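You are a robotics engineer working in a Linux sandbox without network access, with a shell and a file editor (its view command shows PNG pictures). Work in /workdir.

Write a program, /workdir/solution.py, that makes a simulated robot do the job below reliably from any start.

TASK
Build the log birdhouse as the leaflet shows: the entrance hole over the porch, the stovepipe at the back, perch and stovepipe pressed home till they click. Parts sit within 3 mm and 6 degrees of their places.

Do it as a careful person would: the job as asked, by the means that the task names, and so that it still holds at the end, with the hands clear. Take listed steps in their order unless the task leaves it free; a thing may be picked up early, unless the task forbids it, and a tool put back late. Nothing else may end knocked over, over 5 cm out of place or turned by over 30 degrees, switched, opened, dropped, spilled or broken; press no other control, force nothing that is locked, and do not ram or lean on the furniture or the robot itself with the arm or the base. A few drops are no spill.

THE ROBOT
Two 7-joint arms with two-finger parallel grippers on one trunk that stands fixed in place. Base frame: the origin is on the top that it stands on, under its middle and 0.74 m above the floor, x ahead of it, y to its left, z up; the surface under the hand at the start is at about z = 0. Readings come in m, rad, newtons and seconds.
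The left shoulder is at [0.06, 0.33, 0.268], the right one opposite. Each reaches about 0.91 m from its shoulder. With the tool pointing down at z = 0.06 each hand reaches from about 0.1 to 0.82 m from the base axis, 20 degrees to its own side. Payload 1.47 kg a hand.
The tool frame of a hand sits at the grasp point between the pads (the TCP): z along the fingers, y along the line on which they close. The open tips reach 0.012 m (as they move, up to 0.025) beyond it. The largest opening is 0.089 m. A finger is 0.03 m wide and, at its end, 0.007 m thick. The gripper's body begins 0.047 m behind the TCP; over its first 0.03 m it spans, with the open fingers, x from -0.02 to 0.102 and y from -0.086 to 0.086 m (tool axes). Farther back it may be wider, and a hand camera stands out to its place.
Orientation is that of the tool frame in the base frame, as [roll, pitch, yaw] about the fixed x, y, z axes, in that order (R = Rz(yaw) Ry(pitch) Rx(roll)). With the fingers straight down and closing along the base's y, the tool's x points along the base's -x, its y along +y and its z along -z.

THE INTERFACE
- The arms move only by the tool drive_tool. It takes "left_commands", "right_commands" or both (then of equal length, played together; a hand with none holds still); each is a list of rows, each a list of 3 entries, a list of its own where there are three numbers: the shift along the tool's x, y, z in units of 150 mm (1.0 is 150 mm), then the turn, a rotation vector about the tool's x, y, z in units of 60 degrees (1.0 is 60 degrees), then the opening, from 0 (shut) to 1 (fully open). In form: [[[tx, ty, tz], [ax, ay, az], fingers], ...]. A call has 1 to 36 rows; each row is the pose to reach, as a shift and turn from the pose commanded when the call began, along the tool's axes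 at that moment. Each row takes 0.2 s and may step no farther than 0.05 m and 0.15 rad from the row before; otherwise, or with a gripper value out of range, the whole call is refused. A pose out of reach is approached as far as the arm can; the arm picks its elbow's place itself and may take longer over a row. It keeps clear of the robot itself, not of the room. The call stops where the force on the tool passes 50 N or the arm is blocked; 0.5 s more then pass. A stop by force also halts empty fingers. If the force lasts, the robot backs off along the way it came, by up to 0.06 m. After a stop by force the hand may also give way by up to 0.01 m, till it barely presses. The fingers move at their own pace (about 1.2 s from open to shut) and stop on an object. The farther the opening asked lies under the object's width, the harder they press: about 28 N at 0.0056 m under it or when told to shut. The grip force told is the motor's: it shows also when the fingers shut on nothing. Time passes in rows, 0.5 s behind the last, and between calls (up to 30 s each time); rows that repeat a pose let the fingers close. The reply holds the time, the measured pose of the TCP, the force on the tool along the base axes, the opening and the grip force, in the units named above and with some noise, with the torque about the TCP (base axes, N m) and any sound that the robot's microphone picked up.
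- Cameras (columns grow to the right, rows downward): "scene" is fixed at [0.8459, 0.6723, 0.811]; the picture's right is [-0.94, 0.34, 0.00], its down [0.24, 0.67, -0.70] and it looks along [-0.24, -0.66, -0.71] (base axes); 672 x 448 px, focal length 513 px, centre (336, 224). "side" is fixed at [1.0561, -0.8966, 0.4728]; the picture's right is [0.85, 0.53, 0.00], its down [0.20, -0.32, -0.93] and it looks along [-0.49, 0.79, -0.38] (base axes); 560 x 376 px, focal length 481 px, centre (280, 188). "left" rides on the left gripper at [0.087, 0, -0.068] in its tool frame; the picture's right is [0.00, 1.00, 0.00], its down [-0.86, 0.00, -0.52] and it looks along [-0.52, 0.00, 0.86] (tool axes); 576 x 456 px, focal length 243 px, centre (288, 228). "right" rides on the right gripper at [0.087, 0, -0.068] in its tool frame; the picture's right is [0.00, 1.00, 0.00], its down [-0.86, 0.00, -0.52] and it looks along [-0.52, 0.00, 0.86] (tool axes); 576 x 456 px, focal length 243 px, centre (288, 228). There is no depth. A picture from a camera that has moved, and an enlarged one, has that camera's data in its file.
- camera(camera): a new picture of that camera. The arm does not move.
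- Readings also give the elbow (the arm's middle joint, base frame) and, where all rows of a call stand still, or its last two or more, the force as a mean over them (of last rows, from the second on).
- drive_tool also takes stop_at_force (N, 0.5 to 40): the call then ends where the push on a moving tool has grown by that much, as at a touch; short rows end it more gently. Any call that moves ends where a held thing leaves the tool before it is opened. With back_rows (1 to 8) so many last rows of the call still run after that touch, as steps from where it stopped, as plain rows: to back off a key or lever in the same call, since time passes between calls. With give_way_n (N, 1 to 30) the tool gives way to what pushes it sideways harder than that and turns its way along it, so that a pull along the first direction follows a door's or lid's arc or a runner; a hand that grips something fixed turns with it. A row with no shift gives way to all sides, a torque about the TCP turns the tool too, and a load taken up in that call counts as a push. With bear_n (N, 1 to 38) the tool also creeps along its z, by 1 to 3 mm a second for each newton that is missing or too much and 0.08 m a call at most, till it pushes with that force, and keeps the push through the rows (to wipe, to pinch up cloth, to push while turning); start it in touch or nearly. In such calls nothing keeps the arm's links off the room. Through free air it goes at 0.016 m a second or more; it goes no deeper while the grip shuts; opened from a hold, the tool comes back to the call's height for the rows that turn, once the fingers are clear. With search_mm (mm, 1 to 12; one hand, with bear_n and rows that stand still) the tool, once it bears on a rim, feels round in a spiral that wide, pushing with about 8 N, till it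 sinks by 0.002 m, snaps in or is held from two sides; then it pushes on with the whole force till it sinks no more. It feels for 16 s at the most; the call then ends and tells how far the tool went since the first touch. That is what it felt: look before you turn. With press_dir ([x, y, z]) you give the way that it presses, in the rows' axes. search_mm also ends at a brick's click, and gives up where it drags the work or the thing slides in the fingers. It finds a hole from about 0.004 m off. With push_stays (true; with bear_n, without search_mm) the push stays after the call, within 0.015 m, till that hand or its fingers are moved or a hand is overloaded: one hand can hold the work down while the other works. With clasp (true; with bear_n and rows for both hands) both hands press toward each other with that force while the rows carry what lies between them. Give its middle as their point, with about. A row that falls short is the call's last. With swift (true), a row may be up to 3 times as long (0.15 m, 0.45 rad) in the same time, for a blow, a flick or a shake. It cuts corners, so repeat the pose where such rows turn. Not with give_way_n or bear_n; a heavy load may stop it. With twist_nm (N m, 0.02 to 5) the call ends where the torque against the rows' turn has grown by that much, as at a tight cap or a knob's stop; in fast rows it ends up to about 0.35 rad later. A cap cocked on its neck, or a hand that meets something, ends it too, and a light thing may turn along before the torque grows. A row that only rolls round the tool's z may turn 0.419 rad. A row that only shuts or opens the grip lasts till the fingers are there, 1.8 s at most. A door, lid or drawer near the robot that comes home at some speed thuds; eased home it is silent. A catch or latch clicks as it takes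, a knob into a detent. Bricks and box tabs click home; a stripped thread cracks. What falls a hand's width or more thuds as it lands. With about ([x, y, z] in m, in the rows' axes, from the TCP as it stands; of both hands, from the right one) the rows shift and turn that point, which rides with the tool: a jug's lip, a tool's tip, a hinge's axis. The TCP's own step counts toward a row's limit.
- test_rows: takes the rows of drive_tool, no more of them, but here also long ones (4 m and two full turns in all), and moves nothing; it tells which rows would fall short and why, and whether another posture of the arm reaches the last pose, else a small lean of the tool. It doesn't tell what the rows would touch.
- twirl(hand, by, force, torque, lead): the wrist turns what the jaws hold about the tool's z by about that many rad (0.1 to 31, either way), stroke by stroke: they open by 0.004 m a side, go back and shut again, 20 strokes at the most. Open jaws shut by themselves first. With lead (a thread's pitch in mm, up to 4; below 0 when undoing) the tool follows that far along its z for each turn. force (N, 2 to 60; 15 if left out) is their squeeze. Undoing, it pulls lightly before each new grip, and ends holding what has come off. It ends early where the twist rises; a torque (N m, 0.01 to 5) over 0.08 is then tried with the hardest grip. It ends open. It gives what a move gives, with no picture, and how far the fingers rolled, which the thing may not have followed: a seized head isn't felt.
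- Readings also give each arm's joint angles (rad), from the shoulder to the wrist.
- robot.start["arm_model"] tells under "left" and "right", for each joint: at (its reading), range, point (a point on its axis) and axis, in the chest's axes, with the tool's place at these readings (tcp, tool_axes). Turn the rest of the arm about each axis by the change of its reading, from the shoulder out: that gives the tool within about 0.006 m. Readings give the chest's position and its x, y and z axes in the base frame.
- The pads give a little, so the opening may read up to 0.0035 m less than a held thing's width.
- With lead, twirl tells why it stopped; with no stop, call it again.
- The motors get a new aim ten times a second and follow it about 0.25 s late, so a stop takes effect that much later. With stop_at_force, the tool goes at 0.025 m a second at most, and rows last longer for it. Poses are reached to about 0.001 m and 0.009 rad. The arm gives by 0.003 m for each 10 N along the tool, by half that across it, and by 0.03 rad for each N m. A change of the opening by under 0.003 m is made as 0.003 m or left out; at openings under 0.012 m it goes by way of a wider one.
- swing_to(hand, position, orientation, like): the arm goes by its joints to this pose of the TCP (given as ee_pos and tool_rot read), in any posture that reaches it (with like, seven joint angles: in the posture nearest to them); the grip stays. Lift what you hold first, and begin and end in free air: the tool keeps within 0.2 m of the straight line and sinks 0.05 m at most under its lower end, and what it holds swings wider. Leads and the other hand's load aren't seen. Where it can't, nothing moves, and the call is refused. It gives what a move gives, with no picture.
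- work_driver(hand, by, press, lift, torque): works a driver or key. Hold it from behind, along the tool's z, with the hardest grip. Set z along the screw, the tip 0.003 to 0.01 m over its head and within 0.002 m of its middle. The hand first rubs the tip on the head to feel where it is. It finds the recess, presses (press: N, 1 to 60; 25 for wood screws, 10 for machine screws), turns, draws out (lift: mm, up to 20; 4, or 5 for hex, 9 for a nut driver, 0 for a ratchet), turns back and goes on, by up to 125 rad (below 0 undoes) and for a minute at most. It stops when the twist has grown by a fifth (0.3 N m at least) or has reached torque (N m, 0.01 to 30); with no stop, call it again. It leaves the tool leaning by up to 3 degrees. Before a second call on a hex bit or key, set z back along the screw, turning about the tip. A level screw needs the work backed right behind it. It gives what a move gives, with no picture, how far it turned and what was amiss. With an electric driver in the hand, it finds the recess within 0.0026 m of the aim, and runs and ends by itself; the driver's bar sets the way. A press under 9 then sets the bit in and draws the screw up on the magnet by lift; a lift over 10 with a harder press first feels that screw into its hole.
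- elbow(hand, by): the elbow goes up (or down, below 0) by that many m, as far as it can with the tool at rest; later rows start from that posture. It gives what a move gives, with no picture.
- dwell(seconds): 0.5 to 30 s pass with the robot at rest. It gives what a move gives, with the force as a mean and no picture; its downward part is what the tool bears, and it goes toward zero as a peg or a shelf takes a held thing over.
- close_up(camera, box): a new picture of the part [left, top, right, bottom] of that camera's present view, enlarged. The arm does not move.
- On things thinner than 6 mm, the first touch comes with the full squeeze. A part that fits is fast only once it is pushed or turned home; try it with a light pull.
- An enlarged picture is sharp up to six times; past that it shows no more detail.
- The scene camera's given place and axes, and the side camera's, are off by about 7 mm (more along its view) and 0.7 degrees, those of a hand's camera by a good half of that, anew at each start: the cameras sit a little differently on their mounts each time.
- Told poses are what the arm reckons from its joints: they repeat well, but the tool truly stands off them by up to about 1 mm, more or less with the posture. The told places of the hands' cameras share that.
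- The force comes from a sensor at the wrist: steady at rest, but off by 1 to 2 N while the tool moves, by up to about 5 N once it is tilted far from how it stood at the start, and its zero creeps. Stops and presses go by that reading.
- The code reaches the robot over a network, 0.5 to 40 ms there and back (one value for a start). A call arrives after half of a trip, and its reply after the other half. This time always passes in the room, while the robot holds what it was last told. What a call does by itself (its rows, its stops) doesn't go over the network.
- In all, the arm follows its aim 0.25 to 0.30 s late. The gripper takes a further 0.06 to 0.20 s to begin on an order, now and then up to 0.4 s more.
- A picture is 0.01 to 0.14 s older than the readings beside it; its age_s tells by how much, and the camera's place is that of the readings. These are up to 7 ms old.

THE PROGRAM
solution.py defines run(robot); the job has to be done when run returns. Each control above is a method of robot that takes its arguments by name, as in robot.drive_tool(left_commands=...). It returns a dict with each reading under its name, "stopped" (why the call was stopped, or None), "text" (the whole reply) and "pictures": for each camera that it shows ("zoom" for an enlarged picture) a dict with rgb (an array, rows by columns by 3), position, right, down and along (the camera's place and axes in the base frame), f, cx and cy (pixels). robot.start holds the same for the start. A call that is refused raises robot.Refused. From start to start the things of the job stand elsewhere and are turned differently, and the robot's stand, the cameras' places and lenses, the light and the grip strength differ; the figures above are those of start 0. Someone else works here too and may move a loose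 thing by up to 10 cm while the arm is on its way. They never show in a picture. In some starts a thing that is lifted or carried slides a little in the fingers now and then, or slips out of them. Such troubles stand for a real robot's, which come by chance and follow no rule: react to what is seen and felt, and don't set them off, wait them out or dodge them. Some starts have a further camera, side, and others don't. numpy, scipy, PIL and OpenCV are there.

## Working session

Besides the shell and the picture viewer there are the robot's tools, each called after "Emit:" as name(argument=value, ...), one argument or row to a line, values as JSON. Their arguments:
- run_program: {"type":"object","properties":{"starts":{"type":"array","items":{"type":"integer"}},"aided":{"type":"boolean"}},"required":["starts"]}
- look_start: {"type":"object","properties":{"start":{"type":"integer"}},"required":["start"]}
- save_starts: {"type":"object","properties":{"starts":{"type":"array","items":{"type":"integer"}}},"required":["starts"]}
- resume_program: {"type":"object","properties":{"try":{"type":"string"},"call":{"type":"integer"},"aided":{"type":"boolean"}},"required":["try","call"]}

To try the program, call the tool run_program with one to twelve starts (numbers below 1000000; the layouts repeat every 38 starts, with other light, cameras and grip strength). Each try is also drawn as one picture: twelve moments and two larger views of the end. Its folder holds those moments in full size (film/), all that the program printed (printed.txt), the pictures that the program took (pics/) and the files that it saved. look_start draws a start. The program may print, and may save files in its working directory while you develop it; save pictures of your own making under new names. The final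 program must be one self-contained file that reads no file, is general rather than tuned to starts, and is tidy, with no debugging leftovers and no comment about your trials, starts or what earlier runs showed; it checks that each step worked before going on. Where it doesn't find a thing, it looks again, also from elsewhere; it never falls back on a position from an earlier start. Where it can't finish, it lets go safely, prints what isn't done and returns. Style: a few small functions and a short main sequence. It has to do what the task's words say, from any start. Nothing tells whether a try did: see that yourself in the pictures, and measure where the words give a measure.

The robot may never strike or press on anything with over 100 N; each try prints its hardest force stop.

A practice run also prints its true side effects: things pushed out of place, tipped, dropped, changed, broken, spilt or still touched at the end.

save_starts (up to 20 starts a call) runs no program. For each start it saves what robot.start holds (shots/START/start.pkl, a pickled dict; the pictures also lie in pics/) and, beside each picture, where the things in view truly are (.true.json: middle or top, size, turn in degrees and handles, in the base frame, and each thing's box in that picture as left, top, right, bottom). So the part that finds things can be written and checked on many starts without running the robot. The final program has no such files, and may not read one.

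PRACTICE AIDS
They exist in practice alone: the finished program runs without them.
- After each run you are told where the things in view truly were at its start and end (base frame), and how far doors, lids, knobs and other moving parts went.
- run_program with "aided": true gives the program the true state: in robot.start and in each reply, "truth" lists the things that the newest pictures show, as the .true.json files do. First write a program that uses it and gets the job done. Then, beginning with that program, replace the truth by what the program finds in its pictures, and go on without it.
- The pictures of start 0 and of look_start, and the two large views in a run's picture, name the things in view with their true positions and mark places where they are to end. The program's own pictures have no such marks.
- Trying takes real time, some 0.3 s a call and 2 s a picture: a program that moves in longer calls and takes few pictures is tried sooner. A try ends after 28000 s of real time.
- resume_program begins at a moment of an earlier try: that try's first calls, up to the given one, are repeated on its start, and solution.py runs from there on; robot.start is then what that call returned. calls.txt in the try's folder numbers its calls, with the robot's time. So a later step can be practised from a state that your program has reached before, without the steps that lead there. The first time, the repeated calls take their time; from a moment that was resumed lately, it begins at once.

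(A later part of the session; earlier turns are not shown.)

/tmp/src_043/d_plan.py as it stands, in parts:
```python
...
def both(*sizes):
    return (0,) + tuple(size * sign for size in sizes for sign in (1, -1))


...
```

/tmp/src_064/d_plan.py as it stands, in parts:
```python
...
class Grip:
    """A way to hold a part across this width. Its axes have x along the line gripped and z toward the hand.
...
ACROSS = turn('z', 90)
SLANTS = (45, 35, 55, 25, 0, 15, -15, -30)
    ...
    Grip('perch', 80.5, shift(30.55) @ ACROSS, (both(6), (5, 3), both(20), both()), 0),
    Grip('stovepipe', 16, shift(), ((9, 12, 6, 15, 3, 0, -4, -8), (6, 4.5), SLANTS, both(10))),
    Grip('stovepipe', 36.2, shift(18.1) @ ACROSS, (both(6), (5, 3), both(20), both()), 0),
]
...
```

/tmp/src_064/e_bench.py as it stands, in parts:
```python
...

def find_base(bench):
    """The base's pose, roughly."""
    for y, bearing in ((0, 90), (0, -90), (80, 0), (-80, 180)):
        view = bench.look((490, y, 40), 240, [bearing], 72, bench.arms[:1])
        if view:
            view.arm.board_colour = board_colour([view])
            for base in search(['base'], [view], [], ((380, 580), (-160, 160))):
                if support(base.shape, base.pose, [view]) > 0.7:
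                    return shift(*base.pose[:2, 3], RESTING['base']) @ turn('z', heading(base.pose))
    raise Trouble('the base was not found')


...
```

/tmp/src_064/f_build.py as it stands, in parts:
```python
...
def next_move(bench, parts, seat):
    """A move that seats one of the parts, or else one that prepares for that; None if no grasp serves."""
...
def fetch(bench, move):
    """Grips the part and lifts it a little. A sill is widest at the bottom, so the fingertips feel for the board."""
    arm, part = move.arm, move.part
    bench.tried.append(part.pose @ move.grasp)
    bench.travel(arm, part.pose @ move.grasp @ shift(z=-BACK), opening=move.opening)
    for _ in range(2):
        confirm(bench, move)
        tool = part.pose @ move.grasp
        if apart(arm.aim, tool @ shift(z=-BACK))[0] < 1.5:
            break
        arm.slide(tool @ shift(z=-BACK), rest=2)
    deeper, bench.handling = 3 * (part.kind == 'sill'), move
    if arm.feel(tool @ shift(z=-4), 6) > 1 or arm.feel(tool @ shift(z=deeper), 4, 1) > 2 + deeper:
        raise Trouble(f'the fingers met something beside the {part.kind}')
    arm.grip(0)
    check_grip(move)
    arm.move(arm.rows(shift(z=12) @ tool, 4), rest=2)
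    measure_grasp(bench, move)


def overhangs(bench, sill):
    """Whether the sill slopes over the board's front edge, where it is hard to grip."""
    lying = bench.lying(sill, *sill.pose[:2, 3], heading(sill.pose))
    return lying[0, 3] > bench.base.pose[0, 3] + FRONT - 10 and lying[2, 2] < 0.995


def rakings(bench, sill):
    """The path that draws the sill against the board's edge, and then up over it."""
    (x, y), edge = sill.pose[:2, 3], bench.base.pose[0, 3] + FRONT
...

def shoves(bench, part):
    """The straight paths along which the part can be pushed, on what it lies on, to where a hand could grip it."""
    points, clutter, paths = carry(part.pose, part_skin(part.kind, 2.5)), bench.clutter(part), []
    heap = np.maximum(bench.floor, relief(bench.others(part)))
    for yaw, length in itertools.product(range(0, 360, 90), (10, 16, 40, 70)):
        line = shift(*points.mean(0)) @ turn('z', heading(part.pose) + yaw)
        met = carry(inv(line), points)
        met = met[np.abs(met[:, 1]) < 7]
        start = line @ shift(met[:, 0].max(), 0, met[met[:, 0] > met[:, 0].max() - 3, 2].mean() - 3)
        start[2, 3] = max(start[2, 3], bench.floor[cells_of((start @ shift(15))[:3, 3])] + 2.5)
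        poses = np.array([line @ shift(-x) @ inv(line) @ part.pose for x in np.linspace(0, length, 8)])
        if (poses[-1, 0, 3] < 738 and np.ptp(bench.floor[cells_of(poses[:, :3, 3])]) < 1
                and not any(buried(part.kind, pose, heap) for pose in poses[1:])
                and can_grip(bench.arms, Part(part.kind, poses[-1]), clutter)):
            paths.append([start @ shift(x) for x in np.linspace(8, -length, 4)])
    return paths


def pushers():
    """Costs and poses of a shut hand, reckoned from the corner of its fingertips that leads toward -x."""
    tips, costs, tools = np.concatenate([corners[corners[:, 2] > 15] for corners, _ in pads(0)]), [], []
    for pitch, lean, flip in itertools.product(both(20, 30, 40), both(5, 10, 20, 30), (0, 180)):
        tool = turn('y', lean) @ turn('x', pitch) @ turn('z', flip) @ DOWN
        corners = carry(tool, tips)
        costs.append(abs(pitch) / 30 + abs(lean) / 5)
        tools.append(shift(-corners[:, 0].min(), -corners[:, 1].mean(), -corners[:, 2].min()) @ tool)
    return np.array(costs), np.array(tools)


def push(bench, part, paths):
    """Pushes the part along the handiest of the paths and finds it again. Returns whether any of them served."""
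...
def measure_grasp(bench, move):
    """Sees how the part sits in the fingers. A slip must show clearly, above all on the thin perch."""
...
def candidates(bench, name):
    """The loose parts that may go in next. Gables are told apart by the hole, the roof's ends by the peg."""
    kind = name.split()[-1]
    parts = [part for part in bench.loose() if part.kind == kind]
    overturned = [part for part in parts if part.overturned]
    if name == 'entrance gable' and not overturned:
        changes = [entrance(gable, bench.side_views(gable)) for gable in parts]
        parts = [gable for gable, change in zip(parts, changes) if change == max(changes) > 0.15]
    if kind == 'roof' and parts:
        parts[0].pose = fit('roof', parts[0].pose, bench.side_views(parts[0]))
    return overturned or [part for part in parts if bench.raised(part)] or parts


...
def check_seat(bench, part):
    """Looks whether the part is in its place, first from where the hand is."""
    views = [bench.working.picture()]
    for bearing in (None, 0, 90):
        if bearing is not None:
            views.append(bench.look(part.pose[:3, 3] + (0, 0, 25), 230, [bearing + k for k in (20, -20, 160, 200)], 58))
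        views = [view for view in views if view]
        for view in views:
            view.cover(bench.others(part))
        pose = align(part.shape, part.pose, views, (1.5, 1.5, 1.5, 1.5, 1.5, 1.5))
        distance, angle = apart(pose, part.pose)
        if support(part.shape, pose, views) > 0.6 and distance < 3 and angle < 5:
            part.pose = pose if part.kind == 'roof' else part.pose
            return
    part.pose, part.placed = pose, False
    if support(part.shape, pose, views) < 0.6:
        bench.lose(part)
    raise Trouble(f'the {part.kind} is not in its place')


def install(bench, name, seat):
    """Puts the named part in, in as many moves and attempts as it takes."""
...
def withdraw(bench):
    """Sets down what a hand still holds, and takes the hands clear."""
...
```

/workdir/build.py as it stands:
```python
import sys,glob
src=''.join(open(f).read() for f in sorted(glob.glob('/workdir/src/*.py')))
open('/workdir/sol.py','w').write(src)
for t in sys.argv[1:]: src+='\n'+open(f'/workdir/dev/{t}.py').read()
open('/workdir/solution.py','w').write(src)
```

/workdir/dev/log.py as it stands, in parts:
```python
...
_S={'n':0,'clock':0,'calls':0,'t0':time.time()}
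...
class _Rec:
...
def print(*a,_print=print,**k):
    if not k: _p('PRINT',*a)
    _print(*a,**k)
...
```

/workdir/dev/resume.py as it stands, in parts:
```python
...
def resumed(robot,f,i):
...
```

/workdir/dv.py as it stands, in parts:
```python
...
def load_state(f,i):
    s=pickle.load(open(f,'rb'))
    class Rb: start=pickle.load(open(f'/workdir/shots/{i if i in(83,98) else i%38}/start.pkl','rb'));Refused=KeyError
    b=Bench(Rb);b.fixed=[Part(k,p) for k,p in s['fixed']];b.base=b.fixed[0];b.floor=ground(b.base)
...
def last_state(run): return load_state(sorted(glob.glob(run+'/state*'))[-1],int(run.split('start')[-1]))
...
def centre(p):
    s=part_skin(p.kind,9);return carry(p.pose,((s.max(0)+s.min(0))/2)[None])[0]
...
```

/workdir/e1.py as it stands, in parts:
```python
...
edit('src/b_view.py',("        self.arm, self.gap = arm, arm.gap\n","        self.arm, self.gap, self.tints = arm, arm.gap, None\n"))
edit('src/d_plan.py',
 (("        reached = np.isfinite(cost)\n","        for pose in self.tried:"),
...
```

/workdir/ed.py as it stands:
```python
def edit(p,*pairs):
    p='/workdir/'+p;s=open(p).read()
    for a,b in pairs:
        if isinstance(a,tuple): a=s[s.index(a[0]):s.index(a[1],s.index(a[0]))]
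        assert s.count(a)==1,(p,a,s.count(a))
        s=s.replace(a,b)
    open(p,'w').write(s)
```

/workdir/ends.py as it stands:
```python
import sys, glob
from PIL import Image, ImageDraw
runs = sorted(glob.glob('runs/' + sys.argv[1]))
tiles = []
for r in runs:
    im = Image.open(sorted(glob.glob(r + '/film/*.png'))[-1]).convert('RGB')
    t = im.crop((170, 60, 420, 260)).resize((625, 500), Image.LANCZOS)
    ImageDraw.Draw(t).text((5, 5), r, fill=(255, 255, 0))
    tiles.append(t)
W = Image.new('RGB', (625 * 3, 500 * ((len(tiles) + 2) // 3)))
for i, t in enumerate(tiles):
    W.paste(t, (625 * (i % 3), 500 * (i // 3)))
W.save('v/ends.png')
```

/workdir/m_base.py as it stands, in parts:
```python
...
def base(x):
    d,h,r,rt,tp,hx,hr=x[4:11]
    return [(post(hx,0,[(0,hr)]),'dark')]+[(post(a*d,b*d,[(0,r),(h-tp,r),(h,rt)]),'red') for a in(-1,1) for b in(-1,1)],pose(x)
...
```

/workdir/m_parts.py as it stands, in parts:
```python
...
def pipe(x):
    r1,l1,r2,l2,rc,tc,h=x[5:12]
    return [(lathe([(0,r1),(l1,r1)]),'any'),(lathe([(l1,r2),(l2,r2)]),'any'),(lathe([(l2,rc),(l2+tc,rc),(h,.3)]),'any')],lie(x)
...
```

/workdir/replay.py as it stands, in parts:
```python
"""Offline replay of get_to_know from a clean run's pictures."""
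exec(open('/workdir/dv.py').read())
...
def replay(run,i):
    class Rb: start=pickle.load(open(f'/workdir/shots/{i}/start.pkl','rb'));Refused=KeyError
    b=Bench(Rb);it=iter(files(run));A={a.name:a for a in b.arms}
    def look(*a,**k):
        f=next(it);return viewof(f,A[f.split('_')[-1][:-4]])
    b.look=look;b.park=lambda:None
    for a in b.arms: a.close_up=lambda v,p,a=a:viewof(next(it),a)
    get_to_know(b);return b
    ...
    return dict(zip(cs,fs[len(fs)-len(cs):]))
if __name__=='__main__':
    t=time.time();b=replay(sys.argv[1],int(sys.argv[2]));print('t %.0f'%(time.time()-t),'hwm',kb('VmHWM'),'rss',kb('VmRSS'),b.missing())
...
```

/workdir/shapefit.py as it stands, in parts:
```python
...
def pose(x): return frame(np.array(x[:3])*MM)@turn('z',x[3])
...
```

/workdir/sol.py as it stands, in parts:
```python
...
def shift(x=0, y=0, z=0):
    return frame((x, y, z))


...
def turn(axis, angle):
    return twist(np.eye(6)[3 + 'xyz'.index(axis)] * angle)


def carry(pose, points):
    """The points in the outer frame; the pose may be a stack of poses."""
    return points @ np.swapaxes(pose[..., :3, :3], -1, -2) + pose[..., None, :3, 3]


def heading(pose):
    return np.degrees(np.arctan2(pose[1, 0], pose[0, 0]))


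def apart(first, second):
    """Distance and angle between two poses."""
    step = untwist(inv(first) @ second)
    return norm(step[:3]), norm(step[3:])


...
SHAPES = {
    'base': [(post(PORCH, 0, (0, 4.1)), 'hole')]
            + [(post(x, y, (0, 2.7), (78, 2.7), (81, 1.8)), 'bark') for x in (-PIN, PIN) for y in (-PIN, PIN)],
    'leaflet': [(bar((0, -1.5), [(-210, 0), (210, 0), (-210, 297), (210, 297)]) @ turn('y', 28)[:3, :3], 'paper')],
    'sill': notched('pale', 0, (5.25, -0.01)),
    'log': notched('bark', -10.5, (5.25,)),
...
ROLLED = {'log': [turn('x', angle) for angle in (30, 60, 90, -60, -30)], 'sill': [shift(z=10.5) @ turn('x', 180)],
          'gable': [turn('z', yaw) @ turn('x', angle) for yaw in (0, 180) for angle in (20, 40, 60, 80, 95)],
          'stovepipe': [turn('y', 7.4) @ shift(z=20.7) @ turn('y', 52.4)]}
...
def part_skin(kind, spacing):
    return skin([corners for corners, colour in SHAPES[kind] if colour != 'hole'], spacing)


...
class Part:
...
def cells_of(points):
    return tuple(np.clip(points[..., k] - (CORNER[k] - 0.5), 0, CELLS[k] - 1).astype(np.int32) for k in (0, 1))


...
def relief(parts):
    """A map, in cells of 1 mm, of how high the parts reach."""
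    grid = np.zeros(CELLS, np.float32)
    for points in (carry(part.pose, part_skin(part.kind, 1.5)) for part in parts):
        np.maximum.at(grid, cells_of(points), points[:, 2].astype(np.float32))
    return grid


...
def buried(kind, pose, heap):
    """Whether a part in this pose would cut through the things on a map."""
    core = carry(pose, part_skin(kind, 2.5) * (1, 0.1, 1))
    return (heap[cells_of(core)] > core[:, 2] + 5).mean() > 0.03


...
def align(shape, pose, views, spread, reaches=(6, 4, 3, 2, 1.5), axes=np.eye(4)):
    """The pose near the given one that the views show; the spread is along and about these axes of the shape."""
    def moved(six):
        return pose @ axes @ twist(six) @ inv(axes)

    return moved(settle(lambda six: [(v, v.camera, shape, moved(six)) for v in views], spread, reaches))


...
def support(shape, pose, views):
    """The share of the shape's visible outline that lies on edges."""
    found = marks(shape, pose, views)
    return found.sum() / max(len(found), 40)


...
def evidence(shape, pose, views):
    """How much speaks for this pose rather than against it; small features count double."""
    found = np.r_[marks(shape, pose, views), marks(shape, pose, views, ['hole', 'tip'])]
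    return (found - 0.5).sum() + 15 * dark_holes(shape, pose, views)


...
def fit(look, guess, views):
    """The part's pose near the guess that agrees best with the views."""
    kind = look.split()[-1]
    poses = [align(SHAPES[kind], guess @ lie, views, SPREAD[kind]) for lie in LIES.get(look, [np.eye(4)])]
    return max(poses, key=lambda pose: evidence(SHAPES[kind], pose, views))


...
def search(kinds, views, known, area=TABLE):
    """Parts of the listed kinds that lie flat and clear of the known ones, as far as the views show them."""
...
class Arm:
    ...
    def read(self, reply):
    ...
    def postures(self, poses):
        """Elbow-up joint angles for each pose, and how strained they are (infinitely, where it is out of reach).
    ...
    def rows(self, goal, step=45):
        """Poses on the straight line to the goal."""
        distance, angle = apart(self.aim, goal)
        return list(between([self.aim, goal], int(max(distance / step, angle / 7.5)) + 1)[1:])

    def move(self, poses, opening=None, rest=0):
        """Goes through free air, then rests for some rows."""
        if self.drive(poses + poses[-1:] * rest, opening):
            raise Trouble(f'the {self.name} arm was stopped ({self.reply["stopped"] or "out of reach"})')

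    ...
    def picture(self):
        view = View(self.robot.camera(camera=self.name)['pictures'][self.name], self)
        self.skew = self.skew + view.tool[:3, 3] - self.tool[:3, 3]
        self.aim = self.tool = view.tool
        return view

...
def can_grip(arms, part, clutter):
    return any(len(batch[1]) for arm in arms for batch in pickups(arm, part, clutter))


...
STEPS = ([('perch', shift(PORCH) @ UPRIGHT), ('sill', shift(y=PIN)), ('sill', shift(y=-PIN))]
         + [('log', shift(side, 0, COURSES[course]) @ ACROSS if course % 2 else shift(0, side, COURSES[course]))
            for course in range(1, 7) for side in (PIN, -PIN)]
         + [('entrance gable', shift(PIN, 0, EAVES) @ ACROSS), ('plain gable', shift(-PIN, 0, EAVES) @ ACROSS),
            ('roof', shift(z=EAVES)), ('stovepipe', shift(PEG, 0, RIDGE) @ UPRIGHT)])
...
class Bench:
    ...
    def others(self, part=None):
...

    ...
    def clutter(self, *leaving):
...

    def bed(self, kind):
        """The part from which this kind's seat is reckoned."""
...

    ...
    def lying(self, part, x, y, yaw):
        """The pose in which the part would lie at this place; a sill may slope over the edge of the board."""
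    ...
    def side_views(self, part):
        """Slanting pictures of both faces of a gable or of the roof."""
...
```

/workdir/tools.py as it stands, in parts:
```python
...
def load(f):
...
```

```bash
cd /workdir && grep -h -B3 -A1 "left the tool\|hand): the held thing" runs/0[3-6]*/log.txt | grep -v PRINT | grep "LOSE\|FETCH\|DETOUR" | cut -c1-120 | head -5; python3 - <<'E'
import glob,re
for f in sorted(glob.glob('/workdir/runs/*/log.txt')):
    if int(f.split('/')[3][:3])<30: continue
    L=open(f).read().split('\n');last=None
    for i,l in enumerate(L):
        if 'FETCH' in l or 'DETOUR' in l: last=l
        if 'PRINT' in l and 'left the tool' in l:
            lose=next((x for x in L[i:i+4] if 'LOSE' in x),'');found=next((x for x in L[i:i+30] if 'FOUND' in x),'')
            print(f.split('/')[3][:12],'row' if 'in row' in l else 'swg',re.search(r'at \[[^]]*\]',last).group(0).replace('  ',' ') if last else '',' '.join(lose.split()[3:]),'->',found.split('missing')[-1][:60])
E
```

```text
 116  187s LOSE sill [674.4 -95.9 113. ]
 494  702s LOSE gable [406.8 116.2 121.5]
 141  239s LOSE sill [687.5  48.9  20.6]
 515  785s LOSE gable [465.9 184.2 122.9]
 546  785s LOSE gable [571.3  42.6 121.5]
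034_start18 swg at [ 692.8 -115.   9. ] sill [674.4 -95.9 113. ] ->  [] [('si', 684, -108, 8, -2)]
035_start1 row at [406.6 116.3 17.8] gable [406.8 116.2 121.5] ->  [] [('ga', 414, 112, 20, 0)]
043_start41 row at [686.2 48.9  9. ] sill [687.5 48.9 20.6] ->  [] [('si', 687, 50, 9, 0)]
043_start41 row at [466. 184.6 19.6] gable [465.9 184.2 122.9] ->  [] [('ga', 469, 185, 20, 0)]
043_start42 swg at [636.6 303.7 19.8] gable [571.3 42.6 121.5] ->  [] [('ga', 586, 73, 20, 0)]
043_start45 row at [634.8 143.7 15.7] perch [635.5 144.2 114.3] ->  [] [('pe', 658, 115, 16, 0)]
043_start46 swg at [560. 340.  9.] sill [479.7 120.7 112.8] ->  ['sill'] []
045_start43 row at [684.2 49.2  9. ] sill [684.6 50.8 118.8] ->  [] [('si', 685, 48, 9, 0)]
045_start43 swg at [ 452.5 -149.1  19.7] log [ 453.4 -149.4 124.4] ->  [] [('lo', 507, -152, 20, -89)]
045_start43 swg at [491.2 245.6 19.7] gable [501.6 157.8 127.2] ->  [] [('ga', 513, 187, 20, -83)]
045_start43 row at [ 560.5 -150.  19.6] gable [ 560.7 -151.1 124.2] ->  [] [('ga', 557, -152, 20, 0)]
045_start43 row at [ 557.2 -151.7  19.6] gable [ 558. -152.1 131.9] ->  [] [('ga', 548, -136, 20, 0)]
045_start43 row at [ 548. -135.4  19.6] gable [ 547.2 -135.9 123.2] ->  [] [('ga', 548, -136, 20, 0)]
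045_start47 row at [633.4 -49.8  9. ] sill [634.1 -49.7 110.9] ->  [] [('si', 633, -50, 9, 0)]
045_start47 swg at [480.3 120.6  8.6] sill [625.6 -44.7 112.8] ->  [] [('si', 630, -48, 20, 0)]
046_start47 row at [547.8 292.1 15.7] perch [564.9 -49.6 20. ] ->  [] [('pe', 548, -105, 33, -2)]
046_start47 row at [636.6 -46.  19.4] sill [636.1 -46. 31.8] ->  [] [('si', 635, -48, 19, 2)]
046_start47 row at [624.3 354.3 15.4] stovepipe [624.5 355.7 59.3] ->  [] [('st', 622, 369, 15, 0)]
048_start53 row at [ 510.4 -199.4  19.6] log [ 510.2 -200.6 126.1] ->  [] [('lo', 542, -199, 20, -26)]
051_start20 row at [466. 144.3 19.5] gable [465.9 143.9 177. ] ->  [] [('ga', 466, 145, 20, 0)]
051_start21 row at [ 503.6 -239.3  19.8] log [ 504.4 -229.9 134.5] ->  [] [('lo', 492, -219, 20, -40)]
051_start22 row at [697.2 64.3  7. ] sill [697.5 64.7 20.6] ->  [] [('si', 697, 65, 9, 0)]
051_start24 row at [ 671.3 -200.  19.5] log [ 670.6 -197.5 122. ] ->  [] [('lo', 671, -200, 19, 0)]
052_start60 swg at [697.5 64.5  6.2] sill [636.8 153.4 114.8] ->  [] [('si', 652, 130, 15, 29)]
052_start60 swg at [ 560. -390.  19.8] log [ 509.5 -172.6 119.3] ->  [] [('lo', 541, -240, 19, 0)]
052_start60 swg at [607.7 348.1 15.4] stovepipe [574.8 156.7 175.4] ->  [] [('st', 655, 230, 15, 0)]
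052_start62 row at [530.3 140.2  8.3]  -> 
053_start78 swg at [475.4 354.3  3.6] roof [476.1 355.4 49.4] ->  [] [('ro', 469, 360, 4, -3)]
053_start79 swg at [ 523. -423.4  10.7] log [ 568.5 -229.4 103.3] ->  [] [('lo', 562, -303, 19, 0)]
053_start81 row at [491.2 245.8 19.5] gable [491.7 246.3 126.8] ->  [] [('ga', 480, 261, 20, 79)]
053_start81 swg at [393. 400.4  7.9] roof [482.3 282.2 176. ] ->  [] [('ro', 478, 281, 9, 0)]
053_start81 row at [490. 410.  15.4] stovepipe [489.7 410.8 57.2] ->  [] [('st', 501, 403, 15, 0)]
069_start127 swg at [612.6 263.1 15.3] stovepipe [547. 73.2 207.2] ->  [] [('st', 548, 66, 36, 0)]
069_start128 row at [685.4 -49.4  9. ] sill [685.5 -46.2 174.7] ->  [] [('si', 684, -49, 9, 0)]
```

```bash
cd /workdir && python3 - <<'E'
from ed import edit
edit('src/f_build.py',("""    if kind == 'roof' and parts:
        parts[0].pose = fit('roof', parts[0].pose, bench.side_views(parts[0]))
""","""    if kind == 'roof' and parts:
        views = bench.side_views(parts[0])
        parts[0].pose = peg_to_back(parts[0], views)
"""))
E
cat > cover.py <<'E'
exec(open('/workdir/dv.py').read())
from multiprocessing import Pool
RUN=sys.argv[1];N=int(sys.argv[2]);FULL=len(sys.argv)>3
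b=last_state(RUN);pipe=next(p for p in b.parts if p.kind=='stovepipe');B=b.base.pose
seat=b.bed('stovepipe').pose@STEPS[-1][1]
class Went(Exception): pass
def travel(*a,**k): raise Went
b.travel=travel
low=relief([p for p in b.others(pipe) if p.kind not in('roof','leaflet')])
leaf=relief([b.fixed[1]])
def sample(i):
    rng=np.random.default_rng(i)
    while True:
        x,y,yaw=rng.uniform(-135,170),rng.uniform(-150,150),rng.uniform(0,360);cap=rng.random()<.3
        T=b.lying(pipe,B[0,3]+x,B[1,3]+y,yaw)
        if cap: T=T@ROLLED['stovepipe'][0]
        P=carry(T,part_skin('stovepipe',2.5));c=cells_of(P);Q=carry(inv(B),P)
        if np.ptp(b.floor[c][P[:,2]<P[:,2].min()+13])>1 or (low[c]>0).any() or (leaf[c]>0).any() or (np.abs(Q[:,:2]).max(1)<60).any(): continue
        return T,cap
def one(i):
    pipe.pose,cap=sample(i);t=time.time()
    m=next_move(b,[pipe],seat) if FULL else can_grip(b.arms,pipe,b.clutter(pipe))
    r='grip' if m else 'NONE'
    if not m:
        try: push(b,pipe,shoves(b,pipe))
        except Went: r='push'
    c=carry(inv(B),centre(pipe)[None])[0]
    return i,r,cap,c.round().astype(int).tolist(),round(heading(pipe.pose)),round(time.time()-t)
if __name__=='__main__':
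    with Pool(2) as p: R=p.map(one,range(N),1)
    print(Counter((r[1],bool(r[2])) for r in R),'t',np.mean([r[-1] for r in R]))
    im=np.full((700,700,3),255,np.uint8);f=lambda P:tuple((350+2*np.array([P[0],-P[1]])).astype(int).tolist())
    for a,c in(((-83,-88),(133,88)),((-78,-83),(78,83)),((-59,-59),(59,59))): cv2.rectangle(im,f(a),f(c),(0,0,0))
    for i,r,cap,c,h,t in R:
        d=np.array([np.cos(np.radians(h)),np.sin(np.radians(h))])*(9 if cap else 16);col={'grip':(0,160,0),'push':(255,0,0),'NONE':(0,0,255)}[r]
        cv2.line(im,f(c[:2]-d),f(c[:2]+d),col,2);cv2.circle(im,f(c[:2]+d),9 if cap else 4,col,2)
        if r=='NONE': cv2.putText(im,str(i),f(c),0,.45,(0,0,0),1)
    cv2.imwrite('v/a.png',im)
E
python3 build.py; time python3 cover.py runs/069_start127 160
```

```text
Counter({('grip', False): 82, ('grip', True): 41, ('NONE', False): 15, ('NONE', True): 9, ('push', True): 9, ('push', False): 4}) t 1.26875
real	1m54.988s
user	3m43.056s
sys	0m1.594s
```

View /workdir/v/a.png

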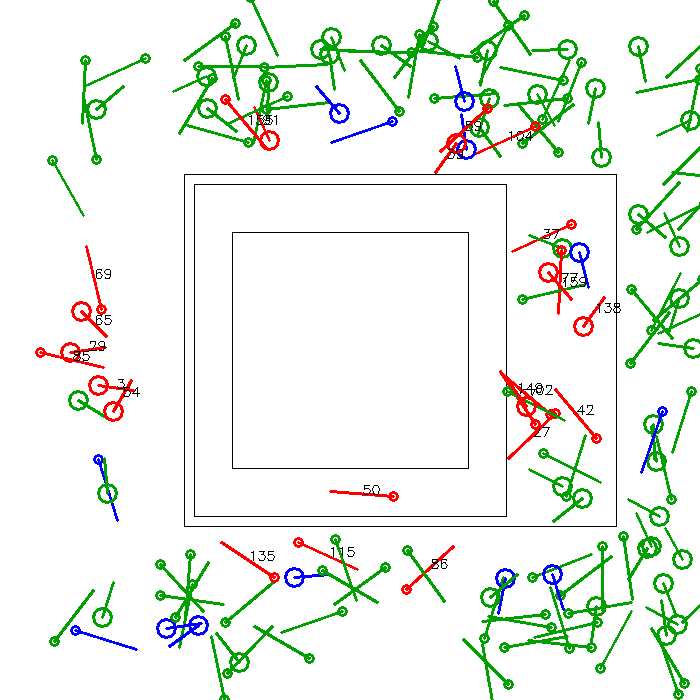

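```bash
cd /workdir && python3 - <<'E'
from ed import edit
edit('src/d_plan.py',("""(6, 4.5), SLANTS, both(10))),
    Grip('stovepipe', 36.2, shift(18.1) @ ACROSS, (both(6), (5, 3), both(20), both()), 0),""",
"""(6, 4.5), SLANTS + (-45, -60, -75), both(10, 22, 35))),
    Grip('stovepipe', 36.2, shift(18.1) @ ACROSS, (both(6), (5, 3), both(20, 35), both()), 0),"""))
edit('src/f_build.py',("itertools.product(range(0, 360, 90), (10, 16, 40, 70))","itertools.product(range(0, 360, 45 if part.kind == 'stovepipe' else 90), (10, 16, 40, 70))"))
E
python3 build.py; time python3 cover.py runs/069_start127 160
```

```text
Counter({('grip', False): 84, ('grip', True): 53, ('NONE', False): 11, ('NONE', True): 6, ('push', False): 6}) t 3.25625
real	4m30.464s
user	8m43.318s
sys	0m1.498s
```

View /workdir/v/a.png

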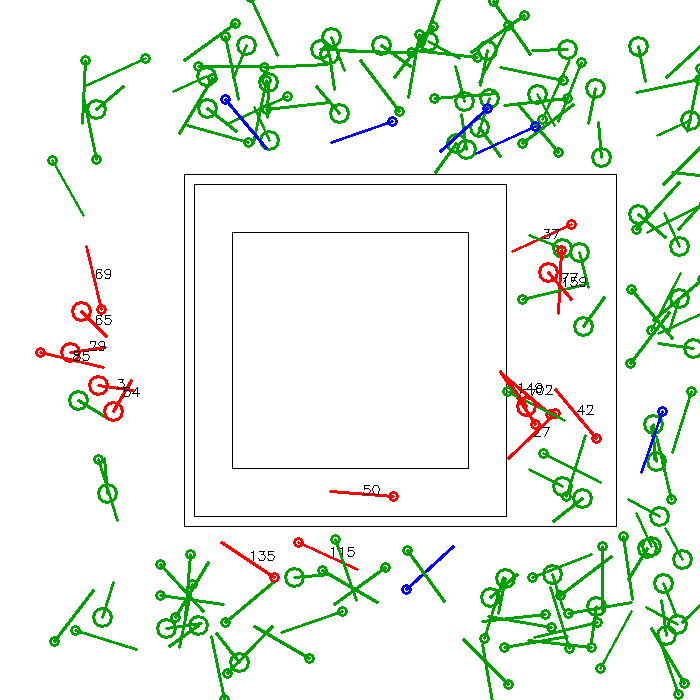

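```bash
cd /workdir && python3 - <<'E'
from ed import edit
edit('src/f_build.py',(('def shoves(bench, part):','def pushers():'),'''def shoves(bench, part):
    """The straight paths along which the part can be pushed to where a hand could grip it.

    It stays on what it lies on; only the small stovepipe may be pushed off the base.
    """
    points, clutter, paths = carry(part.pose, part_skin(part.kind, 2.5)), bench.clutter(part), []
    heap, small = np.maximum(bench.floor, relief(bench.others(part))), part.kind == 'stovepipe'
    for yaw, length in itertools.product(range(0, 360, 45 if small else 90), (10, 16, 40, 70)):
        line = shift(*points.mean(0)) @ turn('z', heading(part.pose) + yaw)
        met = carry(inv(line), points)
        met = met[np.abs(met[:, 1]) < 7]
        start = line @ shift(met[:, 0].max(), 0, met[met[:, 0] > met[:, 0].max() - 3, 2].mean() - 3)
        start[2, 3] = max(start[2, 3], bench.floor[cells_of((start @ shift(15))[:3, 3])] + 2.5)
        poses = np.array([line @ shift(-x) @ inv(line) @ part.pose for x in np.linspace(0, length, 8)])
        steps = np.diff(bench.floor[cells_of(poses[:, :3, 3])])
        if (poses[-1, 0, 3] < 738 - 50 * small and steps.max() < 1 and (small or steps.min() > -1)
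                and not any(buried(part.kind, pose, heap) for pose in poses[1:])
                and can_grip(bench.arms, Part(part.kind, shift(z=steps.sum()) @ poses[-1]), clutter)):
            paths.append([start @ shift(x) for x in np.linspace(8, -length, 4)])
    return paths


'''),("both(20, 30, 40), both(5, 10, 20, 30), (0, 180)","both(20, 30, 40, 55), both(5, 10, 20, 30), (0, 180)"))
E
grep -n "def pushers" src/f_build.py
python3 build.py; sed -i 's/R=p.map(one,range(N),1)/R=p.map(one,range(N) if N else map(int,sys.argv[-1].split(",")),1)/; s/FULL=len(sys.argv)>3/FULL="full" in sys.argv/' cover.py; time python3 cover.py runs/069_start127 0 69,65,79,85,3,54,135,115,50,27,42,102,148,37,77,159
```

```text
166:def pushers():
Counter({('NONE', False): 9, ('NONE', True): 4, ('grip', True): 2, ('push', False): 1}) t 20.1875
real	2m44.781s
user	5m22.763s
sys	0m0.464s
```

View /workdir/v/a.png

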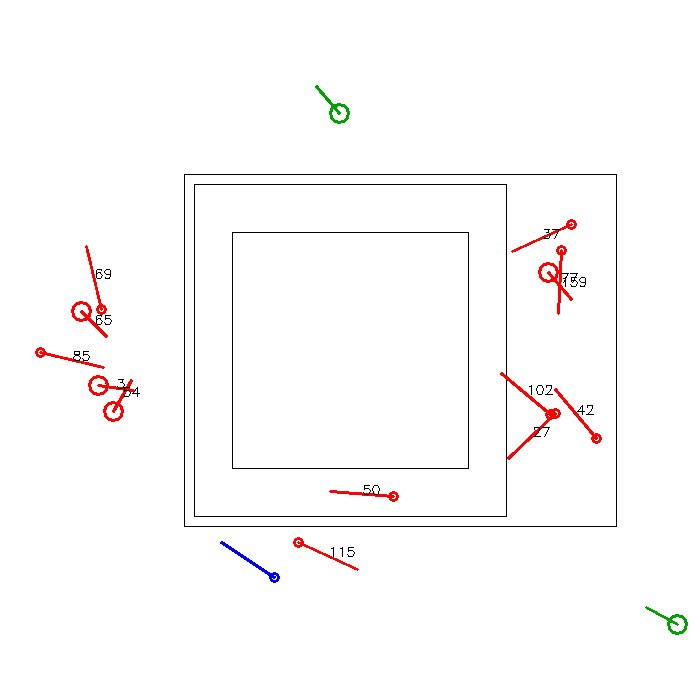

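```bash
cd /workdir && cp /tmp/src_064/f_build.py src/f_build.py && python3 - <<'E'
from ed import edit
edit('src/d_plan.py',("""    Grip('stovepipe', 16, shift(), ((9, 12, 6, 15, 3, 0, -4, -8), (6, 4.5), SLANTS + (-45, -60, -75), both(10, 22, 35))),""",
"""    Grip('stovepipe', 16, shift(),
         ((9, 12, 6, 15, 3, 0, -4, -8), (6, 4.5), SLANTS + (-45, -60, -75), both(10, 22, 35))),"""))
edit('src/e_bench.py',("def find_base(bench):",'''def peg_to_back(pose, views):
    """The roof's pose, turned round if the views show the peg at its front."""
    pose = align(SHAPES['roof'], pose, views, (1.5,) * 6, (3, 2, 1.5))
    return max((pose, pose @ turn('z', 180)), key=lambda way: evidence(SHAPES['roof'], way, views))


def find_base(bench):'''))
edit('src/f_build.py',("""        parts[0].pose = fit('roof', parts[0].pose, bench.side_views(parts[0]))
""","""        views = bench.side_views(parts[0])
        parts[0].pose = peg_to_back(parts[0].pose, views)
"""),
("    for yaw, length in itertools.product(range(0, 360, 90), (10, 16, 40, 70)):","    for yaw, length in itertools.product(range(0, 360, 45 if part.kind == 'stovepipe' else 90), (10, 16, 40, 70)):"),
('''    """Looks whether the part is in its place, first from where the hand is."""
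    views = [bench.working.picture()]
    for bearing in (None, 0, 90):
''','''    """Looks whether the part is in its place, first from where the hand is; the roof's peg needs a side view."""
    views, roof = [bench.working.picture()], part.kind == 'roof'
    for bearing in (90, 0) if roof else (None, 0, 90):
'''),
("""        distance, angle = apart(pose, part.pose)
        if support(part.shape, pose, views) > 0.6 and distance < 3 and angle < 5:
            part.pose = pose if part.kind == 'roof' else part.pose
""","""        pose = peg_to_back(pose, views) if roof else pose
        distance, angle = apart(pose, part.pose)
        if support(part.shape, pose, views) > 0.6 and distance < 3 and angle < 5:
            part.pose = pose if roof else part.pose
"""))
E
python3 build.py; cat dev/x11.py; grep -h " seat " runs/05[1-3]*/log.txt | wc -l; python3 - <<'E'
import glob,re,numpy as np
R=[]
for f in sorted(glob.glob('/workdir/runs/0[4-6]*/log.txt')):
    t=open(f).read();m=re.search(r' seat \[([^]]*)\] sup (\S+)\n[^\n]*STEP stovepipe',t)
    if m: R.append([float(x) for x in m.group(1).split()]+[float(m.group(2))]+[len(re.findall(r'feel \(6, 1\)',t.split('STEP stovepipe')[1]))])
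R=np.array(R);np.set_printoptions(precision=2,suppress=True);print(len(R),R.mean(0),R.std(0),np.abs(R).max(0),np.bincount(R[:,-1].astype(int)))
E
```

```text
def run(robot):
    b=resumed(robot,'st83.pkl',83);R=_Rec(robot);_S['bench']=b
    for a in b.arms: a.robot=R
    b.lost=[Part('stovepipe',shift(620,130,40))];_S['views']=[]
    try: install(b,*STEPS[-1])
    except Trouble as e: print('Stopped',e)
    withdraw(b)
302
41 [ 0.24 -0.06 -0.72 -0.01  0.08  0.04  0.93  1.17] [0.81 0.53 0.24 0.1  0.38 0.36 0.02 0.58] [2.1  1.8  1.3  0.3  0.7  0.8  0.98 3.  ] [ 1 35  2  3]
```

```bash
cd /workdir && python3 - <<'E'
from ed import edit
edit('src/f_build.py',("""    arm.move(arm.rows(shift(z=12) @ tool, 4), rest=2)
    measure_grasp(bench, move)
""","""    arm.move(arm.rows(shift(z=12) @ tool, 4), rest=2)
    measure_grasp(bench, move)
    draw_in(bench, move)


def draw_in(bench, move):
    \"\"\"Takes a log away from the table's front edge before it is raised, since a fallen log rolls.\"\"\"
    out = move.part.pose[0, 3] - 580
    inward = shift(-out) @ move.arm.aim
    if move.part.kind == 'log' and out > 60 and move.arm.postures(inward[None])[1][0] < 3:
        bench.travel(move.arm, inward, move)
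"""))
E
python3 - <<'E'
exec(open('/workdir/replay.py').read().split("if __name__")[0])
b=load_state('/tmp/r127.pkl',127)
st=next(p for p in b.parts if p.kind=='stovepipe')
parts=[(n.split()[-1],b.base.pose@T,True) for n,T in STEPS[:-1]]+[('stovepipe',st.pose,False)]
s=pickle.load(open('/tmp/r127.pkl','rb'));s['parts']=parts;s['working']='left';pickle.dump(s,open('/workdir/st127a.pkl','wb'))
E
cp runs/069_start127/$(ls runs/069_start127 | grep state | tail -1) st127b.pkl; ls runs/069_start127 | grep state | tail -1
sed -i 's/i in(83,98)/i in(83,98,127,128)/' dev/resume.py dv.py
cat > dev/x13.py <<'E'
def run(robot):
    b=resumed(robot,'st127a.pkl',127);R=_Rec(robot);_S['bench']=b;b.searched=True
    for a in b.arms: a.robot=R
    _S['views']=[]
    try: check_seat(b,b.bed('stovepipe'));print('roof passed')
    except Trouble as e: print('check:',e,heading(b.bed('stovepipe').pose))
    try:
        for s in STEPS[-2:]: install(b,*s)
    except Trouble as e: print('Stopped',e)
    withdraw(b)
E
cat > dev/x14.py <<'E'
def run(robot):
    b=resumed(robot,'st127b.pkl',127);R=_Rec(robot);_S['bench']=b
    for a in b.arms: a.robot=R
    _S['views']=[];p=next(p for p in b.parts if p.kind=='stovepipe');p.pose=shift(547,73,207);b.lose(p)
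    try: install(b,*STEPS[-1])
    except Trouble as e: print('Stopped',e)
    withdraw(b)
E
python3 build.py log resume x13; sed -n 596,603p runs/069_start127/calls.txt
```

```text
state0585.pkl
596 874.4 s camera
597 875.6 s drive_tool
598 878.2 s swing_to
599 879.4 s drive_tool
600 880.6 s drive_tool
601 882.4 s swing_to
602 883.4 s drive_tool
603 883.4 s camera
```

Emit:
resume_program(
  try="067_start127",
  call=777,
)

```text
start 127: the program ran to its end; ended at 1385 s after 87 calls; force stops 0; side effects: none; picture: runs/070_start127/film.png
truly, at the start (base frame, m): split sill log middle [0.686, -0.05, 0.014], turned 90.0 degrees; split sill log middle [0.634, -0.05, 0.014], turned 90.0 degrees; notched log middle [0.67, -0.25, 0.02], turned 90.0 degrees; notched log middle [0.67, -0.42, 0.02], turned 90.0 degrees; notched log middle [0.616, -0.25, 0.02], turned 90.0 degrees; notched log middle [0.616, -0.42, 0.02], turned 90.0 degrees; notched log middle [0.562, -0.25, 0.02], turned 90.0 degrees; notched log middle [0.562, -0.42, 0.02], turned 90.0 degrees; notched log middle [0.508, -0.25, 0.02], turned 90.0 degrees; notched log middle [0.508, -0.42, 0.02], turned 90.0 degrees; notched log middle [0.454, -0.25, 0.02], turned 90.0 degrees; notched log middle [0.454, -0.42, 0.02], turned 90.0 degrees; notched log middle [0.375, -0.255, 0.02], turned -83.0 degrees; notched log middle [0.4, -0.458, 0.02], turned 81.0 degrees; entrance gable middle [0.465, 0.085, 0.049], turned -180.0 degrees; plain gable middle [0.465, 0.145, 0.049], turned -180.0 degrees
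truly, at the end (base frame, m): split sill log middle [0.465, -0.002, 0.026], turned -1.0 degrees; split sill log middle [0.465, -0.098, 0.026], turned -1.0 degrees; notched log middle [0.513, -0.051, 0.054], turned 89.0 degrees; notched log middle [0.465, -0.002, 0.086], turned 179.0 degrees; notched log middle [0.513, -0.051, 0.032], turned -91.0 degrees; notched log middle [0.513, -0.051, 0.075], turned -91.0 degrees; notched log middle [0.464, -0.098, 0.086], turned 179.0 degrees; notched log middle [0.465, -0.098, 0.065], turned 179.0 degrees; notched log middle [0.465, -0.002, 0.043], turned -1.0 degrees; notched log middle [0.466, -0.002, 0.065], turned 179.0 degrees; notched log middle [0.417, -0.05, 0.032], turned 89.0 degrees; notched log middle [0.417, -0.05, 0.054], turned -91.0 degrees; notched log middle [0.464, -0.098, 0.043], turned 179.0 degrees; notched log middle [0.417, -0.05, 0.075], turned -91.0 degrees; entrance gable middle [0.513, -0.051, 0.126], turned 90.0 degrees; plain gable middle [0.417, -0.05, 0.126], turned 89.0 degrees
check: the roof is not in its place 179.1029691058865
```

```bash
cd /workdir && cut -c1-190 runs/070_start127/log.txt | head -50; python3 build.py log resume x14
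```

```text
  11 1275s  seat [ -0.3   0.3  -0.9   0.6  -0.6 179.9] sup 0.83
  11 1275s PRINT check: the roof is not in its place 179.1029691058865
  11 1275s STEP roof
  17 1282s  refine roof sup 0.94 [-0.1  0.  -0.3  0.  -0.6  0.6] z 96.8 roll -0
  17 1282s FETCH roof left w16 cost 0.4 at [465.2 -50.5  96.8] to [464.7 -50.6  97.3] tilt 0/0 G [-0.  -0.  99.9] open 26 real 1358
  24 1293s  refine roof sup 0.92 [ 0.6  0.5 -0.1  0.2 -0.  -0.8] z 96.7 roll -0
  25 1295s  feel (6,) short 0.0 [-0.1 -0.1 -0.5] F [ 0.1 -0.5  0.5]
  26 1296s  feel (4, 1) short 0.0 [ 0.1 -0.3  0.1] F [ 0.1 -0.4  0.5]
  29 1299s   bed [0. 0.] 0 0.00
  29 1299s  inhand None gap 16.0 sup 0.89 slip [-0.3 -0.1  0.8 -0.1 -0.  -0.1] vs goal [ -0.1  -0.4  12.2   0.6  -0.1 178.9]
  29 1299s  fetched None gap 16.0 q3 0.01
  33 1306s   bed [0. 0.] 0 0.00
  33 1306s  inhand None gap 16.0 sup 0.95 slip [-0.  -0.   0.  -0.   0.  -0.1] vs goal [-0.1 -0.1 78.3  0.1  0.   0.1]
  35 1308s   bed [0. 0.] 0 0.00
  35 1308s  inhand None gap 16.0 sup 0.95 slip [-0. -0. -0.  0.  0. -0.] vs goal [ 0.1  0.1 19.7 -0.2  0.1 -0.4]
  37 1310s  feel (8,) short 0.0 [-0.6 -0.1 -0.1] F [-0.1 -0.6 -0.7]
  38 1313s  feel (4, 1) short 3.4 [-0.1 -0.5  3.4] F [ 0.  -0.7  0.9]
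  48 1326s  seat [ 0.3  0.9 -0.5  0.8 -0.1 -0. ] sup 0.88
  48 1326s STEP stovepipe
  48 1326s FETCH stovepipe left w16 cost 7.7 at [612.6 263.1  15.4] to [409.3 -49.8 189.1] tilt 29/55 G [18.   4.  22.6] open 26 real 1435
  55 1340s  refine stovepipe sup 0.78 [ 0.9 -0.4 -0.1 -0.   0.  -0.1] z 15.4 roll -0
  57 1341s  refine stovepipe sup 0.82 [ 0.3 -0.   0.   0.  -0.   0.2] z 15.5 roll -0
  58 1344s  feel (6,) short 0.0 [-0.6  0.7  0.3] F [-0.2 -0.4  1.3]
  59 1345s  feel (4, 1) short 0.0 [-0.   0.9  0.2] F [-0.2 -0.7  1.2]
  62 1348s  inhand None gap 15.2 sup 0.40 slip [-0.1 -0.  -0.1 -0.  -0.1  0. ] vs goal [-164.3  248.2  278.4 -129.     9.  -113.5]
  62 1348s  fetched None gap 15.2 q3 -0.57
  67 1355s   bed [0.2 0. ] 214 0.81
  67 1355s  inhand None gap 15.2 sup 0.68 slip [-0.3 -0.1 -0.1 -0.  -0.1  0. ] vs goal [21.3  1.1  0.4  0.  -0.1  0.2]
  69 1356s   bed [ 0.2 -0.3] 227 0.88
  69 1356s  inhand None gap 15.2 sup 0.69 slip [-0.2 -0.1 -0.1  0.  -0.  -0. ] vs goal [13.5 -0.3 -0.   0.  -0.1  0.2]
  72 1361s  feel (6, 1) short 0.0 [-0.4 -0.1  0.2] F [-0.6  0.2  1.5]
  79 1373s  feel (4, 1) short 15.8 [ 0.4 -0.5 15.8] F [ 0.2 -0.1  1.2]
  80 1375s  press [10.0] None [410.1 -50.8 246.8] [-0.7  0.9 10.3]
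  81 1376s  press [15.0] None [410.2 -50.1 246.3] [-0.9  0.5 15.4]
  82 1378s  press [20.0] None [410.8 -50.7 245.7] [ 0.1 -0.1 19.8]
  83 1379s    !! heard snap
  83 1379s  press [26.0] None [409.9 -49.9 245.2] [-1.4  0.7 26. ]
```

Emit:
resume_program(
  try="069_start127",
  call=600,
)

```text
start 127: the program ran to its end; ended at 1038 s after 92 calls; force stops 0; side effects: none; picture: runs/071_start127/film.png
truly, at the start (base frame, m): split sill log middle [0.686, -0.05, 0.014], turned 90.0 degrees; split sill log middle [0.634, -0.05, 0.014], turned 90.0 degrees; notched log middle [0.67, -0.25, 0.02], turned 90.0 degrees; notched log middle [0.67, -0.42, 0.02], turned 90.0 degrees; notched log middle [0.616, -0.25, 0.02], turned 90.0 degrees; notched log middle [0.616, -0.42, 0.02], turned 90.0 degrees; notched log middle [0.562, -0.25, 0.02], turned 90.0 degrees; notched log middle [0.562, -0.42, 0.02], turned 90.0 degrees; notched log middle [0.508, -0.25, 0.02], turned 90.0 degrees; notched log middle [0.508, -0.42, 0.02], turned 90.0 degrees; notched log middle [0.454, -0.25, 0.02], turned 90.0 degrees; notched log middle [0.454, -0.42, 0.02], turned 90.0 degrees; notched log middle [0.375, -0.255, 0.02], turned -83.0 degrees; notched log middle [0.4, -0.458, 0.02], turned 81.0 degrees; entrance gable middle [0.465, 0.085, 0.049], turned -180.0 degrees; plain gable middle [0.465, 0.145, 0.049], turned -180.0 degrees
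truly, at the end (base frame, m): split sill log middle [0.465, -0.002, 0.026], turned 0.0 degrees; split sill log middle [0.465, -0.098, 0.026], turned 179.0 degrees; notched log middle [0.465, -0.098, 0.043], turned 180.0 degrees; notched log middle [0.513, -0.05, 0.075], turned -91.0 degrees; notched log middle [0.465, -0.002, 0.043], turned 180.0 degrees; notched log middle [0.465, -0.098, 0.065], turned 179.0 degrees; notched log middle [0.513, -0.05, 0.032], turned -91.0 degrees; notched log middle [0.466, -0.002, 0.065], turned 179.0 degrees; notched log middle [0.465, -0.002, 0.086], turned -1.0 degrees; notched log middle [0.513, -0.051, 0.054], turned -91.0 degrees; notched log middle [0.465, -0.098, 0.086], turned -1.0 degrees; notched log middle [0.417, -0.05, 0.054], turned -91.0 degrees; notched log middle [0.417, -0.05, 0.032], turned -91.0 degrees; notched log middle [0.417, -0.05, 0.075], turned -91.0 degrees; entrance gable middle [0.514, -0.05, 0.126], turned 90.0 degrees; plain gable middle [0.416, -0.049, 0.126], turned 90.0 degrees
stovepipe: the stovepipe is not where it was
```

```bash
cd /workdir && cut -c1-190 runs/071_start127/log.txt | head -60; python3 ends.py '07[01]*'
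```

```text
   0    0s LOSE stovepipe [547.  73. 207.]
   0    0s STEP stovepipe
  12  895s FOUND; missing [] [('st', 547, 66, 36, 1)]
  12  895s DETOUR stovepipe left w16 cost 25.4 at [547.5  66.5  36.1] to [550.  180.   19.4] tilt 14/70 G [-9.6  7.3 18.1] open 26 real 1109
  17  929s  refine stovepipe sup 0.88 [-0.3 -0.1 -0.4 -1.7  0.   1. ] z 36.1 roll 0
  18  931s  feel (6,) short 0.0 [-0.1  0.4 -0.1] F [0.1 0.2 0.7]
  19  932s  feel (4, 1) short 0.0 [0.4 0.3 0.2] F [0.1 0.  0.7]
  22  936s  inhand None gap 16.0 sup 0.65 slip [ 0.2 -0.1  0.  -0.  -0.  -0. ] vs goal [ 99.3 -58.6  16.2  18.3  56.7 -43.4]
  22  936s  fetched None gap 16.0 q3 -0.05
  27  941s  inhand None gap 16.0 sup 0.72 slip [ 0. -0.  0. -0.  0. -0.] vs goal [ 4.7 -0.4 46.8 -0.1  0.1  0.1]
  29  943s  inhand None gap 16.0 sup 0.65 slip [-0. -0. -0. -0.  0. -0.] vs goal [ 2.3 -0.5 19.9 -0.1  0.1  0.1]
  31  945s  feel (8,) short 0.0 [ 0.7 -0.  -0.3] F [-0.8  0.   2. ]
  32  948s  feel (4, 1) short 0.0 [ 0.5 -0.2  0.3] F [-1.2 -0.2  4.5]
  34  950s FETCH stovepipe left w16 cost 6.6 at [550.  180.   19.4] to [410.3 -50.4 188.9] tilt 39/45 G [19.  -3.6 20.2] open 26 real 1169
  39  962s  refine stovepipe sup 0.42 [-1.5 -6.6 -4.  -0.1 -0.  -0.9] z 15.2 roll 0
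  39  962s LOSE stovepipe [543.8 177.6  15.2]
  39  962s  fetched the stovepipe is not where it was gap 24.7 q3 -0.00
  39  962s PRINT stovepipe: the stovepipe is not where it was
  52  977s FOUND; missing [] [('st', 544, 179, 15, 0)]
  52  977s FETCH stovepipe left w16 cost 7.5 at [544.  178.9  15.4] to [410.3 -50.4 188.9] tilt 29/55 G [18.  -4.  22.6] open 26 real 1191
  55  986s  refine stovepipe sup 0.77 [ 0.7 -0.3  0.  -0.  -0.   0.2] z 15.5 roll 0
  57  988s  refine stovepipe sup 0.78 [-0.4  0.3 -0.2  0.   0.  -0.2] z 15.3 roll 0
  58  990s  feel (6,) short 0.0 [ 0.6 -0.5  0. ] F [ 0.4 -0.5  0.1]
  59  991s  feel (4, 1) short 0.0 [ 1.2 -0.6  0.3] F [ 0.2 -0.6  0.6]
  62  994s  inhand None gap 14.8 sup 0.53 slip [-0.3  0.   0.1  0.  -0.2 -0. ] vs goal [-162.6   90.6  249.1   23.7   80.5   21. ]
  62  994s  fetched None gap 14.8 q3 -0.01
  67 1002s   bed [0.4 0.2] 207 0.84
  67 1002s  inhand None gap 14.8 sup 0.58 slip [ 0.6  0.1 -0.7  0.   0.4  0.1] vs goal [25.6  0.3  0.5  0.2  0.3  0. ]
  69 1003s   bed [0.3 0.2] 228 0.87
  69 1003s  inhand None gap 14.8 sup 0.64 slip [-0.  -0.  -0.2  0.  -0.  -0. ] vs goal [14.  -0.   0.4  0.2  0.3  0. ]
  72 1007s  feel (6, 1) short 7.3 [-0.2 -0.   7.3] F [-0.8  0.3  2.5]
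  74 1009s   bed [0.3 0.1] 231 0.81
  74 1009s  inhand None gap 14.8 sup 0.64 slip [-0.1  0.  -0.1  0.  -0.1 -0. ] vs goal [13.4  0.  -0.3  0.2 -0.1  0.2]
  77 1014s  feel (6, 1) short 0.0 [ 0.7 -0.   0.8] F [-0.8  1.4  3.7]
  84 1026s  feel (4, 1) short 15.5 [ 0.6 -0.4 15.5] F [-0.3  0.2  1.3]
  85 1027s  press [10.0] None [411.  -51.  246.3] [-0.9  0.9 10.4]
  86 1029s  press [15.0] None [411.  -50.8 246.1] [-0.9  0.6 14.3]
  87 1030s  press [20.0] None [411.9 -52.  245.6] [-0.4 -0.2 18.9]
  88 1032s    !! heard snap
  88 1032s  press [26.0] None [411.  -51.2 244.8] [-1.3  1.1 26.1]
```

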